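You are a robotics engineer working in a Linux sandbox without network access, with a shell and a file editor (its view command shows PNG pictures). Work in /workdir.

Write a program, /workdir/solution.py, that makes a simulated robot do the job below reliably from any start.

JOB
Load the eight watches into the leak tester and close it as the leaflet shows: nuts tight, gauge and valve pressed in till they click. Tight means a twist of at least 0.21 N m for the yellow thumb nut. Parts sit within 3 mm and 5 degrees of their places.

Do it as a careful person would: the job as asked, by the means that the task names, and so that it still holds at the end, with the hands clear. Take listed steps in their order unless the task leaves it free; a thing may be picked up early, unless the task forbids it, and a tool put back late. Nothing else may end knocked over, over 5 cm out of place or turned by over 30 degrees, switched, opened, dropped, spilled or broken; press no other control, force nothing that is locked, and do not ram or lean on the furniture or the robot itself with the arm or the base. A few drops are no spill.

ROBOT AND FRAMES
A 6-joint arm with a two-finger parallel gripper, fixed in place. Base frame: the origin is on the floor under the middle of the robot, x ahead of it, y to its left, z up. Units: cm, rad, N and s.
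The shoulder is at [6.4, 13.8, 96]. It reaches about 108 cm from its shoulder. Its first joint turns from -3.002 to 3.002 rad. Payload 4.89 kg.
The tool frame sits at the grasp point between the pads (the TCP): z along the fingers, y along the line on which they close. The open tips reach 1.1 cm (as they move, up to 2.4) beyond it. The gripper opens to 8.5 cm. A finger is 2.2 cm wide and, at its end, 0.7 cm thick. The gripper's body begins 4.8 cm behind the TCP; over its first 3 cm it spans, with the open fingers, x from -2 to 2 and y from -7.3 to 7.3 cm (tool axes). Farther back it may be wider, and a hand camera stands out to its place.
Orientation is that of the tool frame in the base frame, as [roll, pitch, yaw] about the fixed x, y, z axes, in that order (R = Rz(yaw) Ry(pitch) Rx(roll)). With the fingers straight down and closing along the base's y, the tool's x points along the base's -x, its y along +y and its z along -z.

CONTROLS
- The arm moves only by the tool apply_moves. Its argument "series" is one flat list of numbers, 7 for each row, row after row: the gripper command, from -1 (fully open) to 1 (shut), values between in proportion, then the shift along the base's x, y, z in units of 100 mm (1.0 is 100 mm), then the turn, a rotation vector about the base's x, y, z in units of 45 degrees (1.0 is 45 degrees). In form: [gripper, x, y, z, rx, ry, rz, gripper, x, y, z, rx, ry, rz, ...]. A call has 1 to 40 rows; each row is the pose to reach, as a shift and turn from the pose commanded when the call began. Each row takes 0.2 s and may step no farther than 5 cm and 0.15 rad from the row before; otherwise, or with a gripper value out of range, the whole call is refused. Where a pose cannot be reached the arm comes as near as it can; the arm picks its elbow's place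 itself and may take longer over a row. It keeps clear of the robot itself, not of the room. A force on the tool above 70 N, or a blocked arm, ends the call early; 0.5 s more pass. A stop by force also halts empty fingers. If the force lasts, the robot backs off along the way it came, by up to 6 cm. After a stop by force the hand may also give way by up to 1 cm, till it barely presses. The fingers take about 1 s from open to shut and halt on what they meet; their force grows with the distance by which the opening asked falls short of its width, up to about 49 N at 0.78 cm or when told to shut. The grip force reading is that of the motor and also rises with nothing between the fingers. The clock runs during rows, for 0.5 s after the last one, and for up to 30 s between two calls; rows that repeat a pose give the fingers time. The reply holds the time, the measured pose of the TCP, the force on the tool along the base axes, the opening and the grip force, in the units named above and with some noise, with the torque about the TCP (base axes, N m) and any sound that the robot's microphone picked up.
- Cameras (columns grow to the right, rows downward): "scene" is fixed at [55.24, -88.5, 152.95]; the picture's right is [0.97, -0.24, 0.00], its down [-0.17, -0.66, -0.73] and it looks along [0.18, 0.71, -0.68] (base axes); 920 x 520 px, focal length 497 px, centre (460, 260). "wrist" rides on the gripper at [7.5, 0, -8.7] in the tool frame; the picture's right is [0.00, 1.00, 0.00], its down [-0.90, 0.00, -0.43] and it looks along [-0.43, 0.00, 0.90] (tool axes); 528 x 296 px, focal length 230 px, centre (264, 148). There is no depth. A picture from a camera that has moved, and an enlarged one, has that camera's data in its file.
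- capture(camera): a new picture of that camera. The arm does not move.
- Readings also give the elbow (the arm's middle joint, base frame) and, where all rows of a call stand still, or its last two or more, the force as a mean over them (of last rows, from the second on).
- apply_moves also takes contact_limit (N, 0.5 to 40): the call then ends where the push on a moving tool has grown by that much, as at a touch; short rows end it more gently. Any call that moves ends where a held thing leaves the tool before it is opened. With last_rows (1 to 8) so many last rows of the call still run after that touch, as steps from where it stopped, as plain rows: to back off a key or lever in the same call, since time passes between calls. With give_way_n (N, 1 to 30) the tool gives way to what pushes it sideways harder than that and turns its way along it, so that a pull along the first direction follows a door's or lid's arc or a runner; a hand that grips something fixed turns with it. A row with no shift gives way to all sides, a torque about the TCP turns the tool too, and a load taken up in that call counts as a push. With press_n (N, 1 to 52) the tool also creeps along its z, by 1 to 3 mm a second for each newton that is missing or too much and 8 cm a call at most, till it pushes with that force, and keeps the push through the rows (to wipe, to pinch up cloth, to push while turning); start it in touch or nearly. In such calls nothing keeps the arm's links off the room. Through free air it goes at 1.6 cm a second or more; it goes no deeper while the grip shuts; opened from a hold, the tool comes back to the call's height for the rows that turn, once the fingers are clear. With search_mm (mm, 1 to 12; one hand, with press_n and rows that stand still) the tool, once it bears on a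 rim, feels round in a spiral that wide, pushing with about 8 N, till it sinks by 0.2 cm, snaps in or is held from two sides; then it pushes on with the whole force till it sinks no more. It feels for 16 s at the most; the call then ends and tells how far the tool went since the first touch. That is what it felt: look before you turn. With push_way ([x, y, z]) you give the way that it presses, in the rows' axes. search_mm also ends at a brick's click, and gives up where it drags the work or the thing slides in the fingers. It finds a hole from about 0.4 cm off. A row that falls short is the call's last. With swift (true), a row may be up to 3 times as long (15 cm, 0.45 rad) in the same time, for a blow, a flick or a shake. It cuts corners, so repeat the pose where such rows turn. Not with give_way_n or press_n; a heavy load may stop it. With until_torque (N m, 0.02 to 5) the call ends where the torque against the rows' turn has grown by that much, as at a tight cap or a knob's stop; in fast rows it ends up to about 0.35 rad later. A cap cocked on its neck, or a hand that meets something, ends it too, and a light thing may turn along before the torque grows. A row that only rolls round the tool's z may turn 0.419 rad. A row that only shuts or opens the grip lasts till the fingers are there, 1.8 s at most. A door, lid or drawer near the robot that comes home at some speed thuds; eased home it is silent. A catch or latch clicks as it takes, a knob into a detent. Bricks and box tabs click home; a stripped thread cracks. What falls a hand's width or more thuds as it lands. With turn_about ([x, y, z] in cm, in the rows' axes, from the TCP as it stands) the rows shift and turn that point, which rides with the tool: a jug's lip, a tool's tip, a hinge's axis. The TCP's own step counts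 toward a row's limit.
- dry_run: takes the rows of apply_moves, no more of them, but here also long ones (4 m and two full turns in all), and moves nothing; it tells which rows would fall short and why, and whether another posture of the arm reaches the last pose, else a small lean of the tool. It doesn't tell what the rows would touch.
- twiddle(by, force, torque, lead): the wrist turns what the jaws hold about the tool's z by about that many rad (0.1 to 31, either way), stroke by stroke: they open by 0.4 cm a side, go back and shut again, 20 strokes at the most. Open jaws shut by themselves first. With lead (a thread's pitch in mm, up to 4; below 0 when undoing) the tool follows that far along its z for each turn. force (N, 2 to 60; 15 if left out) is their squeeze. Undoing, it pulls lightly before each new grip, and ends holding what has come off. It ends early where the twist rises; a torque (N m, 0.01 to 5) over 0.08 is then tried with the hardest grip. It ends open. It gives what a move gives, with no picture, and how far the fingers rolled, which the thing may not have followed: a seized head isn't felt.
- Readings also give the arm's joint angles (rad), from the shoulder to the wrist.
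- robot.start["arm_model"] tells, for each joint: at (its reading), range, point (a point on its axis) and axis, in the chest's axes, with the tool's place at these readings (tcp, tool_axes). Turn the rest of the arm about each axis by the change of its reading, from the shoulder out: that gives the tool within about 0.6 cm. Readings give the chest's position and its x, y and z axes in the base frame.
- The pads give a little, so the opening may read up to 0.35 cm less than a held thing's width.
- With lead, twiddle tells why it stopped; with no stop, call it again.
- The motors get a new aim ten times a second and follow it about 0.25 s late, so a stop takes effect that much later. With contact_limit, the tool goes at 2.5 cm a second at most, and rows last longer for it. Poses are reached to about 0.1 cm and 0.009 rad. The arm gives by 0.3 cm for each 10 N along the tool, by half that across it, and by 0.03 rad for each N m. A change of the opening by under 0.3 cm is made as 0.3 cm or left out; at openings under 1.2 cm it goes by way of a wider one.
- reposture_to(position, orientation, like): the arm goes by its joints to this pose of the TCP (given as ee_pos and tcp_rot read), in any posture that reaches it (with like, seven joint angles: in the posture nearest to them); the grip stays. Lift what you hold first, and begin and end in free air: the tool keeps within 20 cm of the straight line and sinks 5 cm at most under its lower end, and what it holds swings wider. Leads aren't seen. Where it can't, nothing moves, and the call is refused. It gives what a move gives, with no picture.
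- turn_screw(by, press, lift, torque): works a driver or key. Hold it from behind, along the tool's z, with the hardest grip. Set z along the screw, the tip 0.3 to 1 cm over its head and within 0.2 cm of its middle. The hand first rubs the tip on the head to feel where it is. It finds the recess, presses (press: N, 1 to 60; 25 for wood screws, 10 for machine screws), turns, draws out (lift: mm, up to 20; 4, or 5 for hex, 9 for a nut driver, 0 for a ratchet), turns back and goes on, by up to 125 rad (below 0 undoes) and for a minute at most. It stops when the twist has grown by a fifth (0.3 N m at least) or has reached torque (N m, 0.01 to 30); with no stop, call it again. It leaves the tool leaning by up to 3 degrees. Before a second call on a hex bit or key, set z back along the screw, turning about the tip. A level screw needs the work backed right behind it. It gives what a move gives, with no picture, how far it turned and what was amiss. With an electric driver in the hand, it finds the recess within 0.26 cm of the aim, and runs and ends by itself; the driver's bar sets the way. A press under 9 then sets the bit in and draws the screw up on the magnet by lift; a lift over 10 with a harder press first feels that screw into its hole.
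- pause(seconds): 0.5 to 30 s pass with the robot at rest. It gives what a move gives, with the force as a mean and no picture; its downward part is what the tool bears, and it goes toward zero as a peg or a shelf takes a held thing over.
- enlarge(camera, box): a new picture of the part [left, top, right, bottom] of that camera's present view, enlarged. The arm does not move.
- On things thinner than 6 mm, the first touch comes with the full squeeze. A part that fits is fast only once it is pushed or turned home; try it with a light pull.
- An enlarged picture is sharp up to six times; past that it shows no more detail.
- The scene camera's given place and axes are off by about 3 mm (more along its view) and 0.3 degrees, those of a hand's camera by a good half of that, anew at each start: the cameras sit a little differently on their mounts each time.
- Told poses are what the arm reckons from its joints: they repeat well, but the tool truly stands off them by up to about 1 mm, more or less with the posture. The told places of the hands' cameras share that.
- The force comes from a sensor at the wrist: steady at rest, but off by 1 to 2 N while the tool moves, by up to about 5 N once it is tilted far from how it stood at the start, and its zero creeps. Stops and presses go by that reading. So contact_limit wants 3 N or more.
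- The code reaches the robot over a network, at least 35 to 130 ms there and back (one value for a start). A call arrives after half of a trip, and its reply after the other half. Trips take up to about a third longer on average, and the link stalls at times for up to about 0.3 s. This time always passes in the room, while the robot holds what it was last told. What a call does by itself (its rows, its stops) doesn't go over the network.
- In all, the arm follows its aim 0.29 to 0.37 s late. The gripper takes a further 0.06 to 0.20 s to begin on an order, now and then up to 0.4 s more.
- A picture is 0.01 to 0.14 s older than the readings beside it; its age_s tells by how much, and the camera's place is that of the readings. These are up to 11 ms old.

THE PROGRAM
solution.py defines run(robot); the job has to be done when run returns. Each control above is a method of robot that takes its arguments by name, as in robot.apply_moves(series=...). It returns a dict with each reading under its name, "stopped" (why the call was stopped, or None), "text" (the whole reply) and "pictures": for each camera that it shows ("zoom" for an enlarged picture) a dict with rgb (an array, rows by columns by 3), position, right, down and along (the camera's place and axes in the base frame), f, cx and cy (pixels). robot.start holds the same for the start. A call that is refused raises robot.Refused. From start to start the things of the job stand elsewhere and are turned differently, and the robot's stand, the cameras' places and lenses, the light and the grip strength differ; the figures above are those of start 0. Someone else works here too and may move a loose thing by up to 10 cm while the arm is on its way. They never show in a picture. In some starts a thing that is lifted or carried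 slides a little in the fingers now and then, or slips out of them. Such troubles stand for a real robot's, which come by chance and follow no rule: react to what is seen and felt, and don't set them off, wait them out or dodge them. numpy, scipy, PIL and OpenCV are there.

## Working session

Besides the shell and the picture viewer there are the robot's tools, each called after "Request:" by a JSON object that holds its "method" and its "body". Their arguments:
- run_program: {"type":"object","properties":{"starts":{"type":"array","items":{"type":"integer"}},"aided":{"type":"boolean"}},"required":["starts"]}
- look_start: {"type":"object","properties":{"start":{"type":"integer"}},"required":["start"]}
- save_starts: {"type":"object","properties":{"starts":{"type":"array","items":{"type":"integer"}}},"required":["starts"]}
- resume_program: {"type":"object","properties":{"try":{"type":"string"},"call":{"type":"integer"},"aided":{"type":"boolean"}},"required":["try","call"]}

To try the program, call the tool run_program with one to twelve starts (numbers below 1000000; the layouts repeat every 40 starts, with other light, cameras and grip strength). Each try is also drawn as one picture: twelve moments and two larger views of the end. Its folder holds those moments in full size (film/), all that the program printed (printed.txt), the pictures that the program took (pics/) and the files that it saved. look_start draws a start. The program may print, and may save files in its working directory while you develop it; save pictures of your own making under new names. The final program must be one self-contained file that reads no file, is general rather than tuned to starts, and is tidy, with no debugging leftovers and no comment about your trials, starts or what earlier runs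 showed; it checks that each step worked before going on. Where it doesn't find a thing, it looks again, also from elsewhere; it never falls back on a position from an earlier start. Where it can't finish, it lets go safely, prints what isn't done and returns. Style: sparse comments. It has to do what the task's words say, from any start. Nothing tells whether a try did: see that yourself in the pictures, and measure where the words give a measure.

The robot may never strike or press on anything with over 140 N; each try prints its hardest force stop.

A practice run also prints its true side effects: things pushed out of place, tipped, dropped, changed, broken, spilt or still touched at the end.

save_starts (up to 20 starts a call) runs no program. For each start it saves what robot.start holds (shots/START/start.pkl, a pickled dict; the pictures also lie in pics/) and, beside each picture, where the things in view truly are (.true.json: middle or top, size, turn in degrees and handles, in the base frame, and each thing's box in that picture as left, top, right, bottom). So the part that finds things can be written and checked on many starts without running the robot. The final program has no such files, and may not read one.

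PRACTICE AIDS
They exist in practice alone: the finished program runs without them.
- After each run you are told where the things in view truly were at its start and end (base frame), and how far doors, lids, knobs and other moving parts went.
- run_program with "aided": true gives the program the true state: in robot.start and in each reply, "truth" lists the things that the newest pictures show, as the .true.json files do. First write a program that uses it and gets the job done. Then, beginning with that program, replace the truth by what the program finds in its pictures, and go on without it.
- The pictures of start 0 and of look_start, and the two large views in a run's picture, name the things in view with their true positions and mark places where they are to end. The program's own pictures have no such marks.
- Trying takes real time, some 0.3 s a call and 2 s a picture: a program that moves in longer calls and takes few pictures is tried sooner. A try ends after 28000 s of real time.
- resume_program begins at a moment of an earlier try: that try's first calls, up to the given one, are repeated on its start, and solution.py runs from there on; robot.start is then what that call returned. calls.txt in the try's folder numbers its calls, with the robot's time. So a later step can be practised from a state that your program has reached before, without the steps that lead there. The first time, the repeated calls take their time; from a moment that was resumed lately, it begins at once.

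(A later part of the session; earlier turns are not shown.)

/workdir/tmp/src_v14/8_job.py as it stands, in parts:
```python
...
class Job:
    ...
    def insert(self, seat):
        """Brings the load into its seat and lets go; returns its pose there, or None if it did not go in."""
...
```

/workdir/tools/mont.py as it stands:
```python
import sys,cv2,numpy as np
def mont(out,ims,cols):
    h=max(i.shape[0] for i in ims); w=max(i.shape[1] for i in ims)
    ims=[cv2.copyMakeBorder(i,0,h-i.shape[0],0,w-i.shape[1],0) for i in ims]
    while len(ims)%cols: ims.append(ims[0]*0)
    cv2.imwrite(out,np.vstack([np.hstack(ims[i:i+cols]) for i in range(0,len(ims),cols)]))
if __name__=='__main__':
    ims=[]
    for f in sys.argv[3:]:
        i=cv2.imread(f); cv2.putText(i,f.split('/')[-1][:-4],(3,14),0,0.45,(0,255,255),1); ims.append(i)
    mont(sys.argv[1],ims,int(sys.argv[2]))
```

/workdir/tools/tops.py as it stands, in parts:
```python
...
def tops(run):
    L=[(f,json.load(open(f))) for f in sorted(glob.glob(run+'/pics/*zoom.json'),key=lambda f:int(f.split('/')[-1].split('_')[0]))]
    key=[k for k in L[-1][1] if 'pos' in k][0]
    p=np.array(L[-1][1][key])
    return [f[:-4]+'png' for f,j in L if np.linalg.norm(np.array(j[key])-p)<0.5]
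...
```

Request:
{"method": "run_program", "body": {"starts": [30,31,32,33,34,35,36,37,38,39]}}

```text
start 30: the program ran to its end; ended at 1378 s after 483 calls; force stops 0; side effects: none; picture: runs/055_start30/film.png
truly, at the start (base frame, cm): red sealing ring middle [88.8, 39.1, 75.5], turned 4.0 degrees; clear pressure barrel middle [86.5, 16.0, 77.5], turned 129.0 degrees; blue pressure lid middle [94.2, -42.3, 75.7], turned -52.0 degrees; carousel disc middle [67.0, 42.1, 74.8], turned -135.0 degrees; orange spacer middle [59.8, 6.7, 74.6], turned -58.0 degrees; sealed grey watch middle [68.7, -26.1, 74.5], turned -175.0 degrees; sealed grey watch middle [64.9, -33.5, 74.5], turned -104.0 degrees; sealed grey watch middle [60.2, -53.8, 74.5], turned 33.0 degrees; sealed grey watch middle [85.4, -20.8, 74.5], turned 53.0 degrees; carousel disc middle [67.8, 22.0, 74.8], turned -92.0 degrees; orange spacer middle [65.1, 9.8, 74.6], turned 18.0 degrees; sealed grey watch middle [65.2, -18.4, 74.5], turned -104.0 degrees; sealed grey watch middle [69.3, -48.6, 74.5], turned 140.0 degrees; sealed grey watch middle [75.3, -26.8, 74.5], turned -63.0 degrees; sealed grey watch middle [74.6, -37.6, 74.5], turned -102.0 degrees; yellow thumb nut middle [67.0, -40.3, 74.9], turned -86.0 degrees
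truly, at the end (base frame, cm): red sealing ring middle [81.1, -3.5, 75.8], turned -37.0 degrees; clear pressure barrel middle [81.0, -3.5, 79.6], turned 129.0 degrees; blue pressure lid middle [82.6, -3.5, 84.3], turned -90.0 degrees; carousel disc middle [81.0, -3.5, 77.6], turned -180.0 degrees; carousel disc middle [81.0, -3.5, 80.4], turned -87.0 degrees; yellow thumb nut middle [76.4, -11.5, 84.8], turned -126.0 degrees; yellow thumb nut middle [90.2, -3.5, 84.8], turned -114.0 degrees; yellow thumb nut middle [76.4, 4.5, 84.8], turned 77.0 degrees; pressure gauge middle [81.0, -3.5, 86.9], turned 84.0 degrees; red relief valve middle [71.2, -12.0, 77.9], turned 161.0 degrees; fitting holder middle [62.5, -9.5, 74.9], turned -90.0 degrees; leaflet middle [112.5, -2.3, 87.3], turned -97.0 degrees

start 31: the program ran to its end; ended at 1494 s after 540 calls; force stops 0; side effects: none; picture: runs/055_start31/film.png
truly, at the start (base frame, cm): red sealing ring middle [89.8, 33.4, 75.5], turned -10.0 degrees; clear pressure barrel middle [78.9, 14.8, 77.5], turned 2.0 degrees; blue pressure lid middle [83.9, -36.0, 75.7], turned -94.0 degrees; carousel disc middle [62.0, 38.6, 74.8], turned -138.0 degrees; orange spacer middle [54.7, 2.6, 74.6], turned 83.0 degrees; sealed grey watch middle [87.5, -50.3, 74.5], turned 79.0 degrees; sealed grey watch middle [57.6, -30.4, 74.5], turned 175.0 degrees; sealed grey watch middle [57.9, -39.7, 74.5], turned -81.0 degrees; sealed grey watch middle [80.9, -54.5, 74.5], turned 109.0 degrees; carousel disc middle [60.4, 17.2, 74.8], turned -129.0 degrees; orange spacer middle [60.5, 2.7, 74.6], turned -175.0 degrees; sealed grey watch middle [64.3, -25.5, 74.5], turned -104.0 degrees; sealed grey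 watch middle [63.1, -32.1, 74.5], turned -96.0 degrees; sealed grey watch middle [67.6, -38.2, 74.5], turned -14.0 degrees; sealed grey watch middle [64.1, -45.1, 74.5], turned -108.0 degrees; yellow thumb nut middle [70.9, -29.8, 74.9], turned -93.0 degrees
truly, at the end (base frame, cm): red sealing ring middle [76.1, -8.5, 75.8], turned -41.0 degrees; clear pressure barrel middle [76.0, -8.5, 79.6], turned -3.0 degrees; blue pressure lid middle [77.5, -8.5, 84.3], turned -90.0 degrees; carousel disc middle [76.0, -8.5, 77.6], turned 180.0 degrees; carousel disc middle [76.0, -8.4, 80.4], turned -91.0 degrees; yellow thumb nut middle [85.2, -8.5, 84.8], turned -101.0 degrees; yellow thumb nut middle [71.4, -0.5, 84.8], turned -134.0 degrees; yellow thumb nut middle [71.4, -16.5, 84.8], turned 23.0 degrees; pressure gauge middle [76.0, -8.5, 86.9], turned -96.0 degrees; red relief valve middle [66.2, -17.0, 77.9], turned -129.0 degrees; fitting holder middle [56.9, -13.6, 74.9], turned -85.0 degrees; leaflet middle [109.2, -2.2, 87.3], turned -90.0 degrees

start 32: the program ran to its end; ended at 1566 s after 557 calls; force stops 0; side effects: none; picture: runs/055_start32/film.png
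truly, at the start (base frame, cm): red sealing ring middle [75.5, 24.1, 75.5], turned 16.0 degrees; clear pressure barrel middle [80.4, 3.8, 77.5], turned -96.0 degrees; blue pressure lid middle [89.5, -56.4, 75.7], turned -76.0 degrees; carousel disc middle [54.7, 27.5, 74.8], turned 146.0 degrees; orange spacer middle [57.5, -19.8, 74.6], turned 176.0 degrees; sealed grey watch middle [52.3, -11.7, 74.5], turned -33.0 degrees; sealed grey watch middle [54.8, -41.4, 74.5], turned -90.0 degrees; sealed grey watch middle [51.8, -33.5, 74.5], turned -78.0 degrees; sealed grey watch middle [53.5, -51.0, 74.5], turned 24.0 degrees; carousel disc middle [52.4, 2.2, 74.8], turned -131.0 degrees; orange spacer middle [68.9, -34.4, 74.6], turned 143.0 degrees; sealed grey watch middle [74.9, -39.8, 74.5], turned -165.0 degrees; sealed grey watch middle [68.7, -40.5, 74.5], turned 90.0 degrees; sealed grey watch middle [73.3, -52.8, 74.5], turned -23.0 degrees; sealed grey watch middle [60.2, -47.0, 74.5], turned -106.0 degrees; yellow thumb nut middle [52.9, -58.3, 74.9], turned 29.0 degrees
truly, at the end (base frame, cm): red sealing ring middle [71.1, -18.5, 75.8], turned -13.0 degrees; clear pressure barrel middle [71.0, -18.5, 79.6], turned -111.0 degrees; blue pressure lid middle [72.6, -18.5, 84.3], turned -90.0 degrees; carousel disc middle [71.1, -18.5, 77.6], turned 90.0 degrees; carousel disc middle [71.0, -18.4, 80.4], turned -91.0 degrees; yellow thumb nut middle [66.4, -10.5, 84.8], turned 78.0 degrees; yellow thumb nut middle [80.2, -18.5, 84.8], turned -15.0 degrees; yellow thumb nut middle [66.4, -26.5, 84.8], turned 143.0 degrees; pressure gauge middle [71.1, -18.5, 86.9], turned -75.0 degrees; red relief valve middle [61.2, -27.0, 77.9], turned 173.0 degrees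; fitting holder middle [52.5, -24.5, 74.9], turned -90.0 degrees; leaflet middle [103.3, -17.3, 87.3], turned -87.0 degrees

start 33: the program ran to its end; ended at 1451 s after 512 calls; force stops 0; side effects: none; picture: runs/055_start33/film.png
truly, at the start (base frame, cm): red sealing ring middle [97.6, 33.2, 75.5], turned 8.0 degrees; clear pressure barrel middle [97.0, 13.5, 77.5], turned 70.0 degrees; blue pressure lid middle [97.9, -41.3, 75.7], turned 89.0 degrees; carousel disc middle [78.0, 36.1, 74.8], turned -67.0 degrees; orange spacer middle [65.2, 0.7, 74.6], turned -5.0 degrees; sealed grey watch middle [89.2, -23.6, 74.5], turned 13.0 degrees; sealed grey watch middle [67.1, -23.8, 74.5], turned 10.0 degrees; sealed grey watch middle [67.0, -58.1, 74.5], turned -167.0 degrees; sealed grey watch middle [82.4, -23.3, 74.5], turned 33.0 degrees; carousel disc middle [76.6, 15.7, 74.8], turned -112.0 degrees; orange spacer middle [70.4, 0.6, 74.6], turned -144.0 degrees; sealed grey watch middle [73.7, -23.5, 74.5], turned -107.0 degrees; sealed grey watch middle [67.9, -35.1, 74.5], turned 95.0 degrees; sealed grey watch middle [68.1, -44.6, 74.5], turned 8.0 degrees; sealed grey watch middle [76.6, -40.3, 74.5], turned -128.0 degrees; yellow thumb nut middle [76.7, -56.1, 74.9], turned -3.0 degrees
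truly, at the end (base frame, cm): red sealing ring middle [86.0, -8.5, 75.8], turned 53.0 degrees; clear pressure barrel middle [86.0, -8.5, 79.6], turned 18.0 degrees; blue pressure lid middle [85.3, -9.9, 84.3], turned 150.0 degrees; carousel disc middle [86.0, -8.5, 77.6], turned -90.0 degrees; sealed grey watch middle [86.0, -4.6, 80.5], turned 91.0 degrees; carousel disc middle [86.0, -8.5, 80.4], turned -89.0 degrees; sealed grey watch middle [86.0, -4.5, 77.7], turned 90.0 degrees; yellow thumb nut middle [81.4, -0.5, 84.8], turned 56.0 degrees; yellow thumb nut middle [81.4, -16.5, 84.8], turned 54.0 degrees; yellow thumb nut middle [95.2, -8.5, 84.8], turned 120.0 degrees; pressure gauge middle [86.1, -8.5, 86.9], turned 66.0 degrees; red relief valve middle [76.2, -17.0, 77.9], turned 151.0 degrees; fitting holder middle [67.5, -14.5, 74.9], turned -90.0 degrees; leaflet middle [119.0, -9.8, 87.3], turned -92.0 degrees
A disc slipped out of the fingers.

start 34: the program ran to its end; ended at 1672 s after 598 calls; force stops 0; side effects: none; picture: runs/055_start34/film.png
truly, at the start (base frame, cm): red sealing ring middle [79.5, 50.2, 75.5], turned 11.0 degrees; clear pressure barrel middle [80.5, 30.0, 77.5], turned 3.0 degrees; blue pressure lid middle [79.7, -18.3, 75.7], turned 166.0 degrees; carousel disc middle [57.1, 51.6, 74.8], turned -29.0 degrees; orange spacer middle [53.8, 15.2, 74.6], turned -58.0 degrees; sealed grey watch middle [50.9, -10.0, 74.5], turned -97.0 degrees; sealed grey watch middle [62.0, -19.4, 74.5], turned -143.0 degrees; sealed grey watch middle [51.9, -44.6, 74.5], turned 174.0 degrees; sealed grey watch middle [77.6, -48.0, 74.5], turned 109.0 degrees; carousel disc middle [61.1, 27.5, 74.8],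 turned -74.0 degrees; orange spacer middle [47.1, 9.5, 74.6], turned -163.0 degrees; sealed grey watch middle [63.4, -11.2, 74.5], turned -103.0 degrees; sealed grey watch middle [48.7, -22.4, 74.5], turned 56.0 degrees; sealed grey watch middle [74.2, -36.1, 74.5], turned 139.0 degrees; sealed grey watch middle [57.6, -33.5, 74.5], turned -66.0 degrees; yellow thumb nut middle [55.2, -26.8, 74.9], turned -123.0 degrees
truly, at the end (base frame, cm): red sealing ring middle [71.1, 6.6, 75.8], turned -20.0 degrees; clear pressure barrel middle [71.0, 6.5, 79.6], turned -25.0 degrees; blue pressure lid middle [70.2, 5.2, 84.3], turned 150.0 degrees; carousel disc middle [71.0, 6.5, 77.6], turned -90.0 degrees; carousel disc middle [71.0, 6.6, 80.4], turned -90.0 degrees; yellow thumb nut middle [66.4, -1.5, 84.8], turned -136.0 degrees; yellow thumb nut middle [80.2, 6.5, 84.8], turned -117.0 degrees; yellow thumb nut middle [66.4, 14.5, 84.8], turned -109.0 degrees; pressure gauge middle [71.0, 6.5, 86.9], turned 30.0 degrees; red relief valve middle [61.2, -2.0, 77.9], turned -37.0 degrees; fitting holder middle [52.5, 0.5, 74.9], turned -90.0 degrees; leaflet middle [104.7, 15.4, 87.3], turned -94.0 degrees
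A watch slipped out of the fingers.
A watch slipped out of the fingers.

start 35: the program ran to its end; ended at 1620 s after 593 calls; force stops 0; side effects: none; picture: runs/055_start35/film.png
truly, at the start (base frame, cm): red sealing ring middle [89.2, 22.9, 75.5], turned 14.0 degrees; clear pressure barrel middle [85.9, 4.2, 77.5], turned 93.0 degrees; blue pressure lid middle [90.5, -40.8, 75.7], turned -100.0 degrees; carousel disc middle [69.1, 29.5, 74.8], turned -178.0 degrees; orange spacer middle [57.6, -19.6, 74.6], turned -154.0 degrees; sealed grey watch middle [83.0, -59.9, 74.5], turned 139.0 degrees; sealed grey watch middle [62.0, -57.6, 74.5], turned 29.0 degrees; sealed grey watch middle [63.5, -48.1, 74.5], turned 62.0 degrees; sealed grey watch middle [61.7, -36.1, 74.5], turned -59.0 degrees; carousel disc middle [68.8, 3.5, 74.8], turned 178.0 degrees; orange spacer middle [64.5, -15.6, 74.6], turned 34.0 degrees; sealed grey watch middle [75.6, -34.1, 74.5], turned -53.0 degrees; sealed grey watch middle [70.2, -41.2, 74.5], turned 61.0 degrees; sealed grey watch middle [75.8, -48.7, 74.5], turned -64.0 degrees; sealed grey watch middle [68.5, -57.6, 74.5], turned -91.0 degrees; yellow thumb nut middle [64.1, -69.2, 74.9], turned 47.0 degrees
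truly, at the end (base frame, cm): red sealing ring middle [81.0, -18.5, 75.8], turned -18.0 degrees; clear pressure barrel middle [81.0, -18.5, 79.6], turned 82.0 degrees; blue pressure lid middle [82.5, -18.5, 84.3], turned -90.0 degrees; carousel disc middle [81.0, -18.5, 80.4], turned -179.0 degrees; sealed grey watch middle [80.9, -22.4, 77.7], turned -90.0 degrees; carousel disc middle [81.0, -18.5, 77.6], turned 180.0 degrees; yellow thumb nut middle [90.2, -18.5, 84.8], turned 81.0 degrees; yellow thumb nut middle [76.4, -26.5, 84.8], turned 30.0 degrees; yellow thumb nut middle [76.4, -10.5, 84.8], turned 59.0 degrees; pressure gauge middle [81.0, -18.5, 86.9], turned 99.0 degrees; red relief valve middle [71.2, -27.0, 77.9], turned 143.0 degrees; fitting holder middle [63.4, -24.2, 74.9], turned -86.0 degrees; leaflet middle [114.9, -23.9, 87.3], turned -89.0 degrees

start 36: the program ran to its end; ended at 1571 s after 587 calls; force stops 0; side effects: none; picture: runs/055_start36/film.png
truly, at the start (base frame, cm): red sealing ring middle [83.4, 29.7, 75.5], turned 11.0 degrees; clear pressure barrel middle [87.3, 7.1, 77.5], turned 33.0 degrees; blue pressure lid middle [81.5, -40.6, 75.7], turned -38.0 degrees; carousel disc middle [64.4, 34.0, 74.8], turned 14.0 degrees; orange spacer middle [57.1, -10.5, 74.6], turned 42.0 degrees; sealed grey watch middle [63.9, -37.2, 74.5], turned -84.0 degrees; sealed grey watch middle [72.5, -68.0, 74.5], turned 76.0 degrees; sealed grey watch middle [63.6, -64.5, 74.5], turned -110.0 degrees; sealed grey watch middle [56.0, -67.0, 74.5], turned -77.0 degrees; carousel disc middle [64.3, 10.7, 74.8], turned 99.0 degrees; orange spacer middle [69.2, -0.2, 74.6], turned -167.0 degrees; sealed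 grey watch middle [64.4, -30.0, 74.5], turned -97.0 degrees; sealed grey watch middle [56.9, -38.6, 74.5], turned -65.0 degrees; sealed grey watch middle [63.7, -44.6, 74.5], turned -86.0 degrees; sealed grey watch middle [56.0, -47.2, 74.5], turned -74.0 degrees; yellow thumb nut middle [56.9, -54.2, 74.9], turned -26.0 degrees
truly, at the end (base frame, cm): red sealing ring middle [76.1, -13.4, 75.8], turned -16.0 degrees; clear pressure barrel middle [76.0, -13.5, 79.6], turned 18.0 degrees; blue pressure lid middle [75.2, -12.2, 84.3], turned 30.0 degrees; carousel disc middle [76.1, -13.5, 77.6], turned 0.0 degrees; carousel disc middle [76.0, -13.6, 80.4], turned 89.0 degrees; yellow thumb nut middle [71.4, -5.5, 84.8], turned -11.0 degrees; yellow thumb nut middle [71.4, -21.5, 84.8], turned -10.0 degrees; yellow thumb nut middle [85.2, -13.5, 84.8], turned -91.0 degrees; pressure gauge middle [76.0, -13.5, 86.9], turned 1.0 degrees; red relief valve middle [66.2, -22.0, 77.9], turned 87.0 degrees; fitting holder middle [57.5, -19.5, 74.9], turned -90.0 degrees; leaflet middle [110.6, -5.2, 87.3], turned -87.0 degrees

start 37: the program ran to its end; ended at 1726 s after 638 calls; force stops 0; side effects: none; picture: runs/055_start37/film.png
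truly, at the start (base frame, cm): red sealing ring middle [84.9, 26.4, 75.5], turned 0.0 degrees; clear pressure barrel middle [86.1, 1.7, 77.5], turned -39.0 degrees; blue pressure lid middle [90.0, -43.6, 75.7], turned -109.0 degrees; carousel disc middle [66.7, 26.2, 74.8], turned 74.0 degrees; orange spacer middle [67.5, -22.7, 74.6], turned 110.0 degrees; sealed grey watch middle [61.7, -35.2, 74.5], turned -64.0 degrees; sealed grey watch middle [71.2, -39.0, 74.5], turned 170.0 degrees; sealed grey watch middle [60.2, -45.6, 74.5], turned -98.0 degrees; sealed grey watch middle [61.5, -55.5, 74.5], turned 60.0 degrees; carousel disc middle [66.7, 8.3, 74.8], turned -178.0 degrees; orange spacer middle [60.3, -9.6, 74.6], turned 107.0 degrees; sealed grey watch middle [70.5, -31.9, 74.5], turned 24.0 degrees; sealed grey watch middle [72.9, -48.0, 74.5], turned -151.0 degrees; sealed grey watch middle [74.3, -69.0, 74.5], turned 77.0 degrees; sealed grey watch middle [69.7, -59.5, 74.5], turned -93.0 degrees; yellow thumb nut middle [62.3, -62.1, 74.9], turned 113.0 degrees
truly, at the end (base frame, cm): red sealing ring middle [81.0, -18.4, 75.8], turned -39.0 degrees; clear pressure barrel middle [81.0, -18.5, 79.6], turned -56.0 degrees; blue pressure lid middle [82.6, -18.5, 84.3], turned -90.0 degrees; carousel disc middle [81.0, -18.5, 80.4], turned 89.0 degrees; carousel disc middle [81.0, -18.5, 77.6], turned 180.0 degrees; yellow thumb nut middle [90.2, -18.5, 84.8], turned 159.0 degrees; yellow thumb nut middle [76.4, -10.5, 84.8], turned 110.0 degrees; yellow thumb nut middle [76.4, -26.5, 84.8], turned -38.0 degrees; pressure gauge middle [81.1, -18.5, 86.9], turned 105.0 degrees; red relief valve middle [71.3, -27.1, 77.9], turned 73.0 degrees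; fitting holder middle [62.5, -24.5, 74.9], turned -90.0 degrees; leaflet middle [115.3, -18.4, 87.3], turned -89.0 degrees
A valve slipped out of the fingers.

start 38: the program ran to its end; ended at 1634 s after 594 calls; force stops 0; side effects: none; picture: runs/055_start38/film.png
truly, at the start (base frame, cm): red sealing ring middle [91.7, 33.4, 75.5], turned 25.0 degrees; clear pressure barrel middle [92.7, 10.7, 77.5], turned -145.0 degrees; blue pressure lid middle [88.9, -34.6, 75.7], turned 167.0 degrees; carousel disc middle [70.8, 37.5, 74.8], turned -47.0 degrees; orange spacer middle [65.9, 3.2, 74.6], turned -150.0 degrees; sealed grey watch middle [61.3, -23.8, 74.5], turned -108.0 degrees; sealed grey watch middle [62.3, -31.6, 74.5], turned -96.0 degrees; sealed grey watch middle [67.6, -59.9, 74.5], turned -112.0 degrees; sealed grey watch middle [63.0, -46.0, 74.5], turned 69.0 degrees; carousel disc middle [69.4, 14.5, 74.8], turned -99.0 degrees; orange spacer middle [60.1, -1.7, 74.6], turned 144.0 degrees; sealed grey watch middle [68.9, -30.1, 74.5], turned -75.0 degrees; sealed grey watch middle [64.5, -52.6, 74.5], turned -140.0 degrees; sealed grey watch middle [67.7, -38.4, 74.5], turned 28.0 degrees; sealed grey watch middle [73.9, -50.2, 74.5], turned -105.0 degrees; yellow thumb nut middle [90.6, -56.3, 74.9], turned 152.0 degrees
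truly, at the end (base frame, cm): red sealing ring middle [81.1, -8.5, 75.8], turned -21.0 degrees; clear pressure barrel middle [81.0, -8.6, 79.6], turned -149.0 degrees; blue pressure lid middle [80.3, -9.9, 84.3], turned 150.0 degrees; carousel disc middle [81.0, -8.4, 80.4], turned -90.0 degrees; carousel disc middle [81.0, -8.5, 77.6], turned -90.0 degrees; sealed grey watch middle [80.9, -12.5, 77.7], turned -90.0 degrees; yellow thumb nut middle [76.4, -0.5, 84.8], turned 151.0 degrees; yellow thumb nut middle [76.4, -16.5, 84.8], turned -140.0 degrees; yellow thumb nut middle [90.2, -8.5, 84.8], turned 80.0 degrees; pressure gauge middle [81.0, -8.5, 86.9], turned 46.0 degrees; red relief valve middle [71.2, -17.0, 77.9], turned 173.0 degrees; fitting holder middle [62.5, -14.5, 74.9], turned -90.0 degrees; leaflet middle [114.8, -6.6, 87.3], turned -91.0 degrees

start 39: the program ran to its end; ended at 1589 s after 552 calls; force stops 0; side effects: none; picture: runs/055_start39/film.png
truly, at the start (base frame, cm): red sealing ring middle [81.5, 27.8, 75.5], turned -30.0 degrees; clear pressure barrel middle [76.7, 8.3, 77.5], turned 0.0 degrees; blue pressure lid middle [84.5, -45.7, 75.7], turned -179.0 degrees; carousel disc middle [61.0, 33.9, 74.8], turned -89.0 degrees; orange spacer middle [63.4, 2.6, 74.6], turned 8.0 degrees; sealed grey watch middle [52.2, -10.5, 74.5], turned 35.0 degrees; sealed grey watch middle [53.3, -40.6, 74.5], turned 99.0 degrees; sealed grey watch middle [52.7, -47.2, 74.5], turned -160.0 degrees; sealed grey watch middle [64.8, -64.5, 74.5], turned 18.0 degrees; carousel disc middle [60.5, 14.2, 74.8], turned -90.0 degrees; orange spacer middle [87.9, -7.0, 74.6], turned 150.0 degrees; sealed grey watch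 middle [71.3, -32.1, 74.5], turned -119.0 degrees; sealed grey watch middle [65.3, -39.8, 74.5], turned -62.0 degrees; sealed grey watch middle [68.6, -50.0, 74.5], turned -89.0 degrees; sealed grey watch middle [61.0, -51.1, 74.5], turned -70.0 degrees; yellow thumb nut middle [53.6, -54.7, 74.9], turned 104.0 degrees
truly, at the end (base frame, cm): red sealing ring middle [71.0, -13.6, 75.8], turned -60.0 degrees; clear pressure barrel middle [71.1, -13.5, 79.6], turned -11.0 degrees; blue pressure lid middle [70.2, -14.9, 84.3], turned 150.0 degrees; carousel disc middle [71.0, -13.5, 77.6], turned -90.0 degrees; carousel disc middle [71.0, -13.5, 80.4], turned -88.0 degrees; yellow thumb nut middle [66.4, -5.5, 84.8], turned 124.0 degrees; yellow thumb nut middle [66.4, -21.5, 84.8], turned 117.0 degrees; yellow thumb nut middle [80.2, -13.5, 84.8], turned 76.0 degrees; pressure gauge middle [71.0, -13.6, 86.9], turned 27.0 degrees; red relief valve middle [61.2, -22.0, 77.9], turned 141.0 degrees; fitting holder middle [52.5, -19.5, 74.9], turned -90.0 degrees; leaflet middle [104.2, -7.2, 87.3], turned -95.0 degrees
A nut slipped out of the fingers.
```

```bash
cd /workdir; cat tools/tops.py; python3 tools/tops.py tmp/a.png runs/055_*; python3 - <<'E'
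import cv2,glob,numpy as np,json
rows=[]
for s in range(30,40):
    fs=sorted(glob.glob('runs/055_start%d/film/*.png'%s))
    rows.append([cv2.imread(fs[0]),cv2.imread(fs[-1])])
print(rows[0][0].shape)
E
```

```text
# python3 tools/tops.py out run... : the record views of the tester after each spacer
import sys,glob,json,cv2,numpy as np
sys.path.insert(0,'/workdir/tools')
from mont import mont
def tops(run):
    L=[(f,json.load(open(f))) for f in sorted(glob.glob(run+'/pics/*zoom.json'),key=lambda f:int(f.split('/')[-1].split('_')[0]))]
    key=[k for k in L[-1][1] if 'pos' in k][0]
    p=np.array(L[-1][1][key])
    return [f[:-4]+'png' for f,j in L if np.linalg.norm(np.array(j[key])-p)<0.5]
def orange(im):
    h,s,v=cv2.split(cv2.cvtColor(im[110:190,220:310],cv2.COLOR_BGR2HSV))
    return ((h>6)&(h<22)&(s>120)&(v>60)).mean()>0.015
if __name__=='__main__':
    ims=[]
    for run in sys.argv[2:]:
        T=[cv2.imread(f) for f in tops(run)]; o=[orange(t) for t in T]
        for k in [k for k in range(len(T)-1) if o[k] and not o[k+1]]:
            im=cv2.resize(T[k][50:250,164:364],None,fx=1.4,fy=1.4); cv2.putText(im,run[-7:]+' %d'%k,(3,14),0,0.5,(255,0,0),2); ims.append(im)
    mont(sys.argv[1],ims,6)
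(400, 640, 3)
```

View /workdir/tmp/a.png

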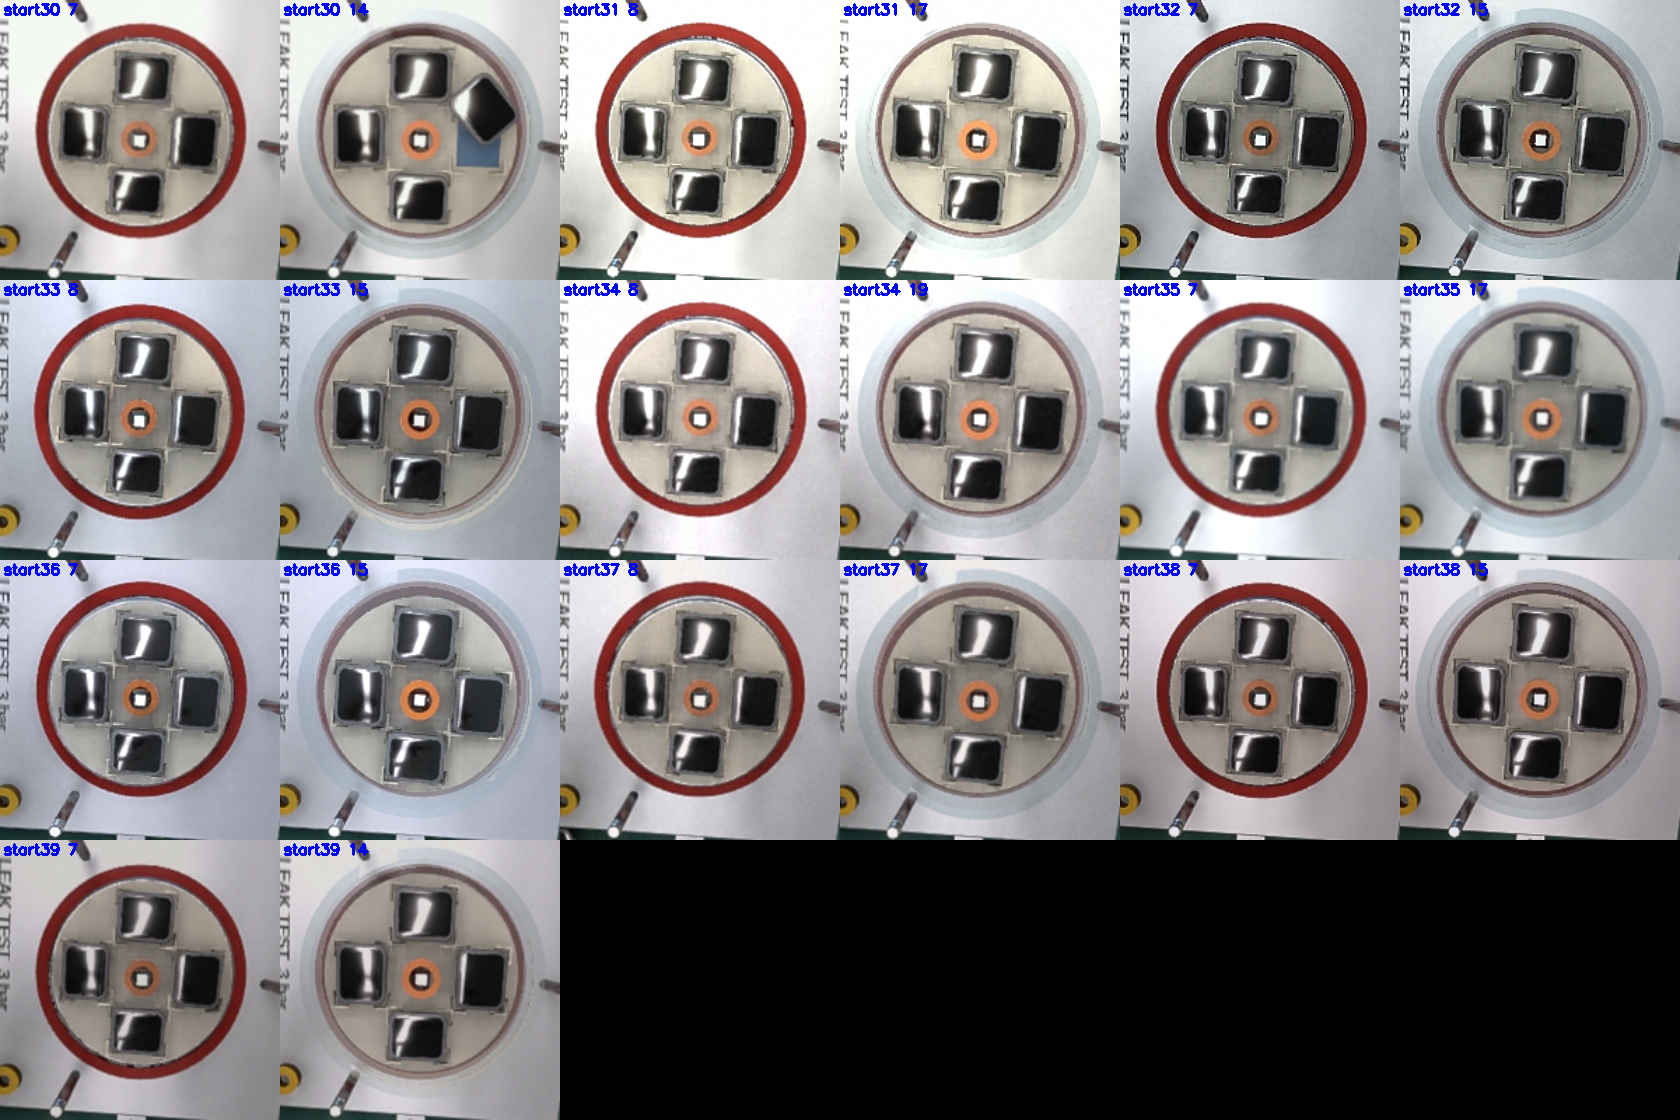

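```bash
cd /workdir; python3 - <<'E'
import sys; sys.path.insert(0,'tools')
from tops import *
T=tops('runs/055_start30'); ims=[]
for k,f in list(enumerate(T))[8:16]:
    im=cv2.resize(cv2.imread(f)[50:250,164:364],None,fx=1.0,fy=1.0); cv2.putText(im,f.split('/')[-1][:4]+' %d'%k,(3,14),0,0.5,(255,0,0),2); ims.append(im)
mont('tmp/a.png',ims,8)
E
```

```text
(no output)
```

View /workdir/tmp/a.png

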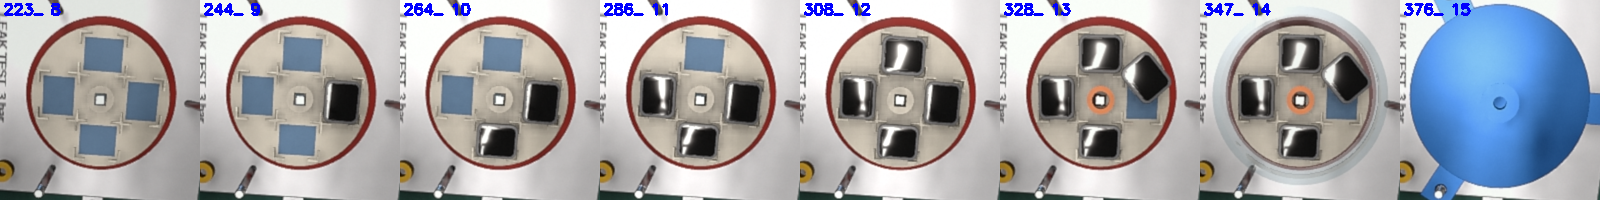

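```bash
cd /workdir && wc -l src/*.py && ls runs | tail -30
```

```text
    93 src/0_head.py
   341 src/1_shapes.py
   451 src/2_vision.py
   138 src/3_arm.py
   235 src/4_bench.py
   265 src/5_plan.py
   227 src/6_hand.py
   150 src/7_scout.py
   456 src/8_job.py
    97 src/9_debug.py
  2453 total
run 035 (129 resume): OK after follow_disc limited to vacant pockets; next: batch on seen layouts, then final on 20-39
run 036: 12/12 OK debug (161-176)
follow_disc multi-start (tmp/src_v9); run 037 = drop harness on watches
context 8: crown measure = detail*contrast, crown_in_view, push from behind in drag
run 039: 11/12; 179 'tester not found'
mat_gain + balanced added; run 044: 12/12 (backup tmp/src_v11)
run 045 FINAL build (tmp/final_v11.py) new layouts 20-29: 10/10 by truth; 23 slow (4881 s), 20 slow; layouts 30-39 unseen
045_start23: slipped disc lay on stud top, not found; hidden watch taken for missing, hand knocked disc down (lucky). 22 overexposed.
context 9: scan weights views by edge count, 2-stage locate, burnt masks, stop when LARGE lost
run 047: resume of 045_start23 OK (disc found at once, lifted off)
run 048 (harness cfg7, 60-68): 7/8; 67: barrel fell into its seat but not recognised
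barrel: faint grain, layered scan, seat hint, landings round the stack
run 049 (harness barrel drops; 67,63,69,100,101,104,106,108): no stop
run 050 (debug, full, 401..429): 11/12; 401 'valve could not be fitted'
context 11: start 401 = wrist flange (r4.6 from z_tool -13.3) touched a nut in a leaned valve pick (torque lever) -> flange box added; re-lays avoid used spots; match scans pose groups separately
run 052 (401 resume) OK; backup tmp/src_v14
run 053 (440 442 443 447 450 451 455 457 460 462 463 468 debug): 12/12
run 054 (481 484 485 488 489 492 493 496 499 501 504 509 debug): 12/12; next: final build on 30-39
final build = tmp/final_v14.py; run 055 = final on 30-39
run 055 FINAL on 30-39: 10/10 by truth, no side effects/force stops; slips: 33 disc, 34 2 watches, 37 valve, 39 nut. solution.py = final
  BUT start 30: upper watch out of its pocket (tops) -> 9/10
053_start450
053_start451
053_start455
053_start457
053_start460
053_start462
053_start463
053_start468
054_start481
054_start484
054_start485
054_start488
054_start489
054_start492
054_start493
054_start496
054_start499
054_start501
054_start504
054_start509
055_start30
055_start31
055_start32
055_start33
055_start34
055_start35
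055_start36
055_start37
055_start38
055_start39
```

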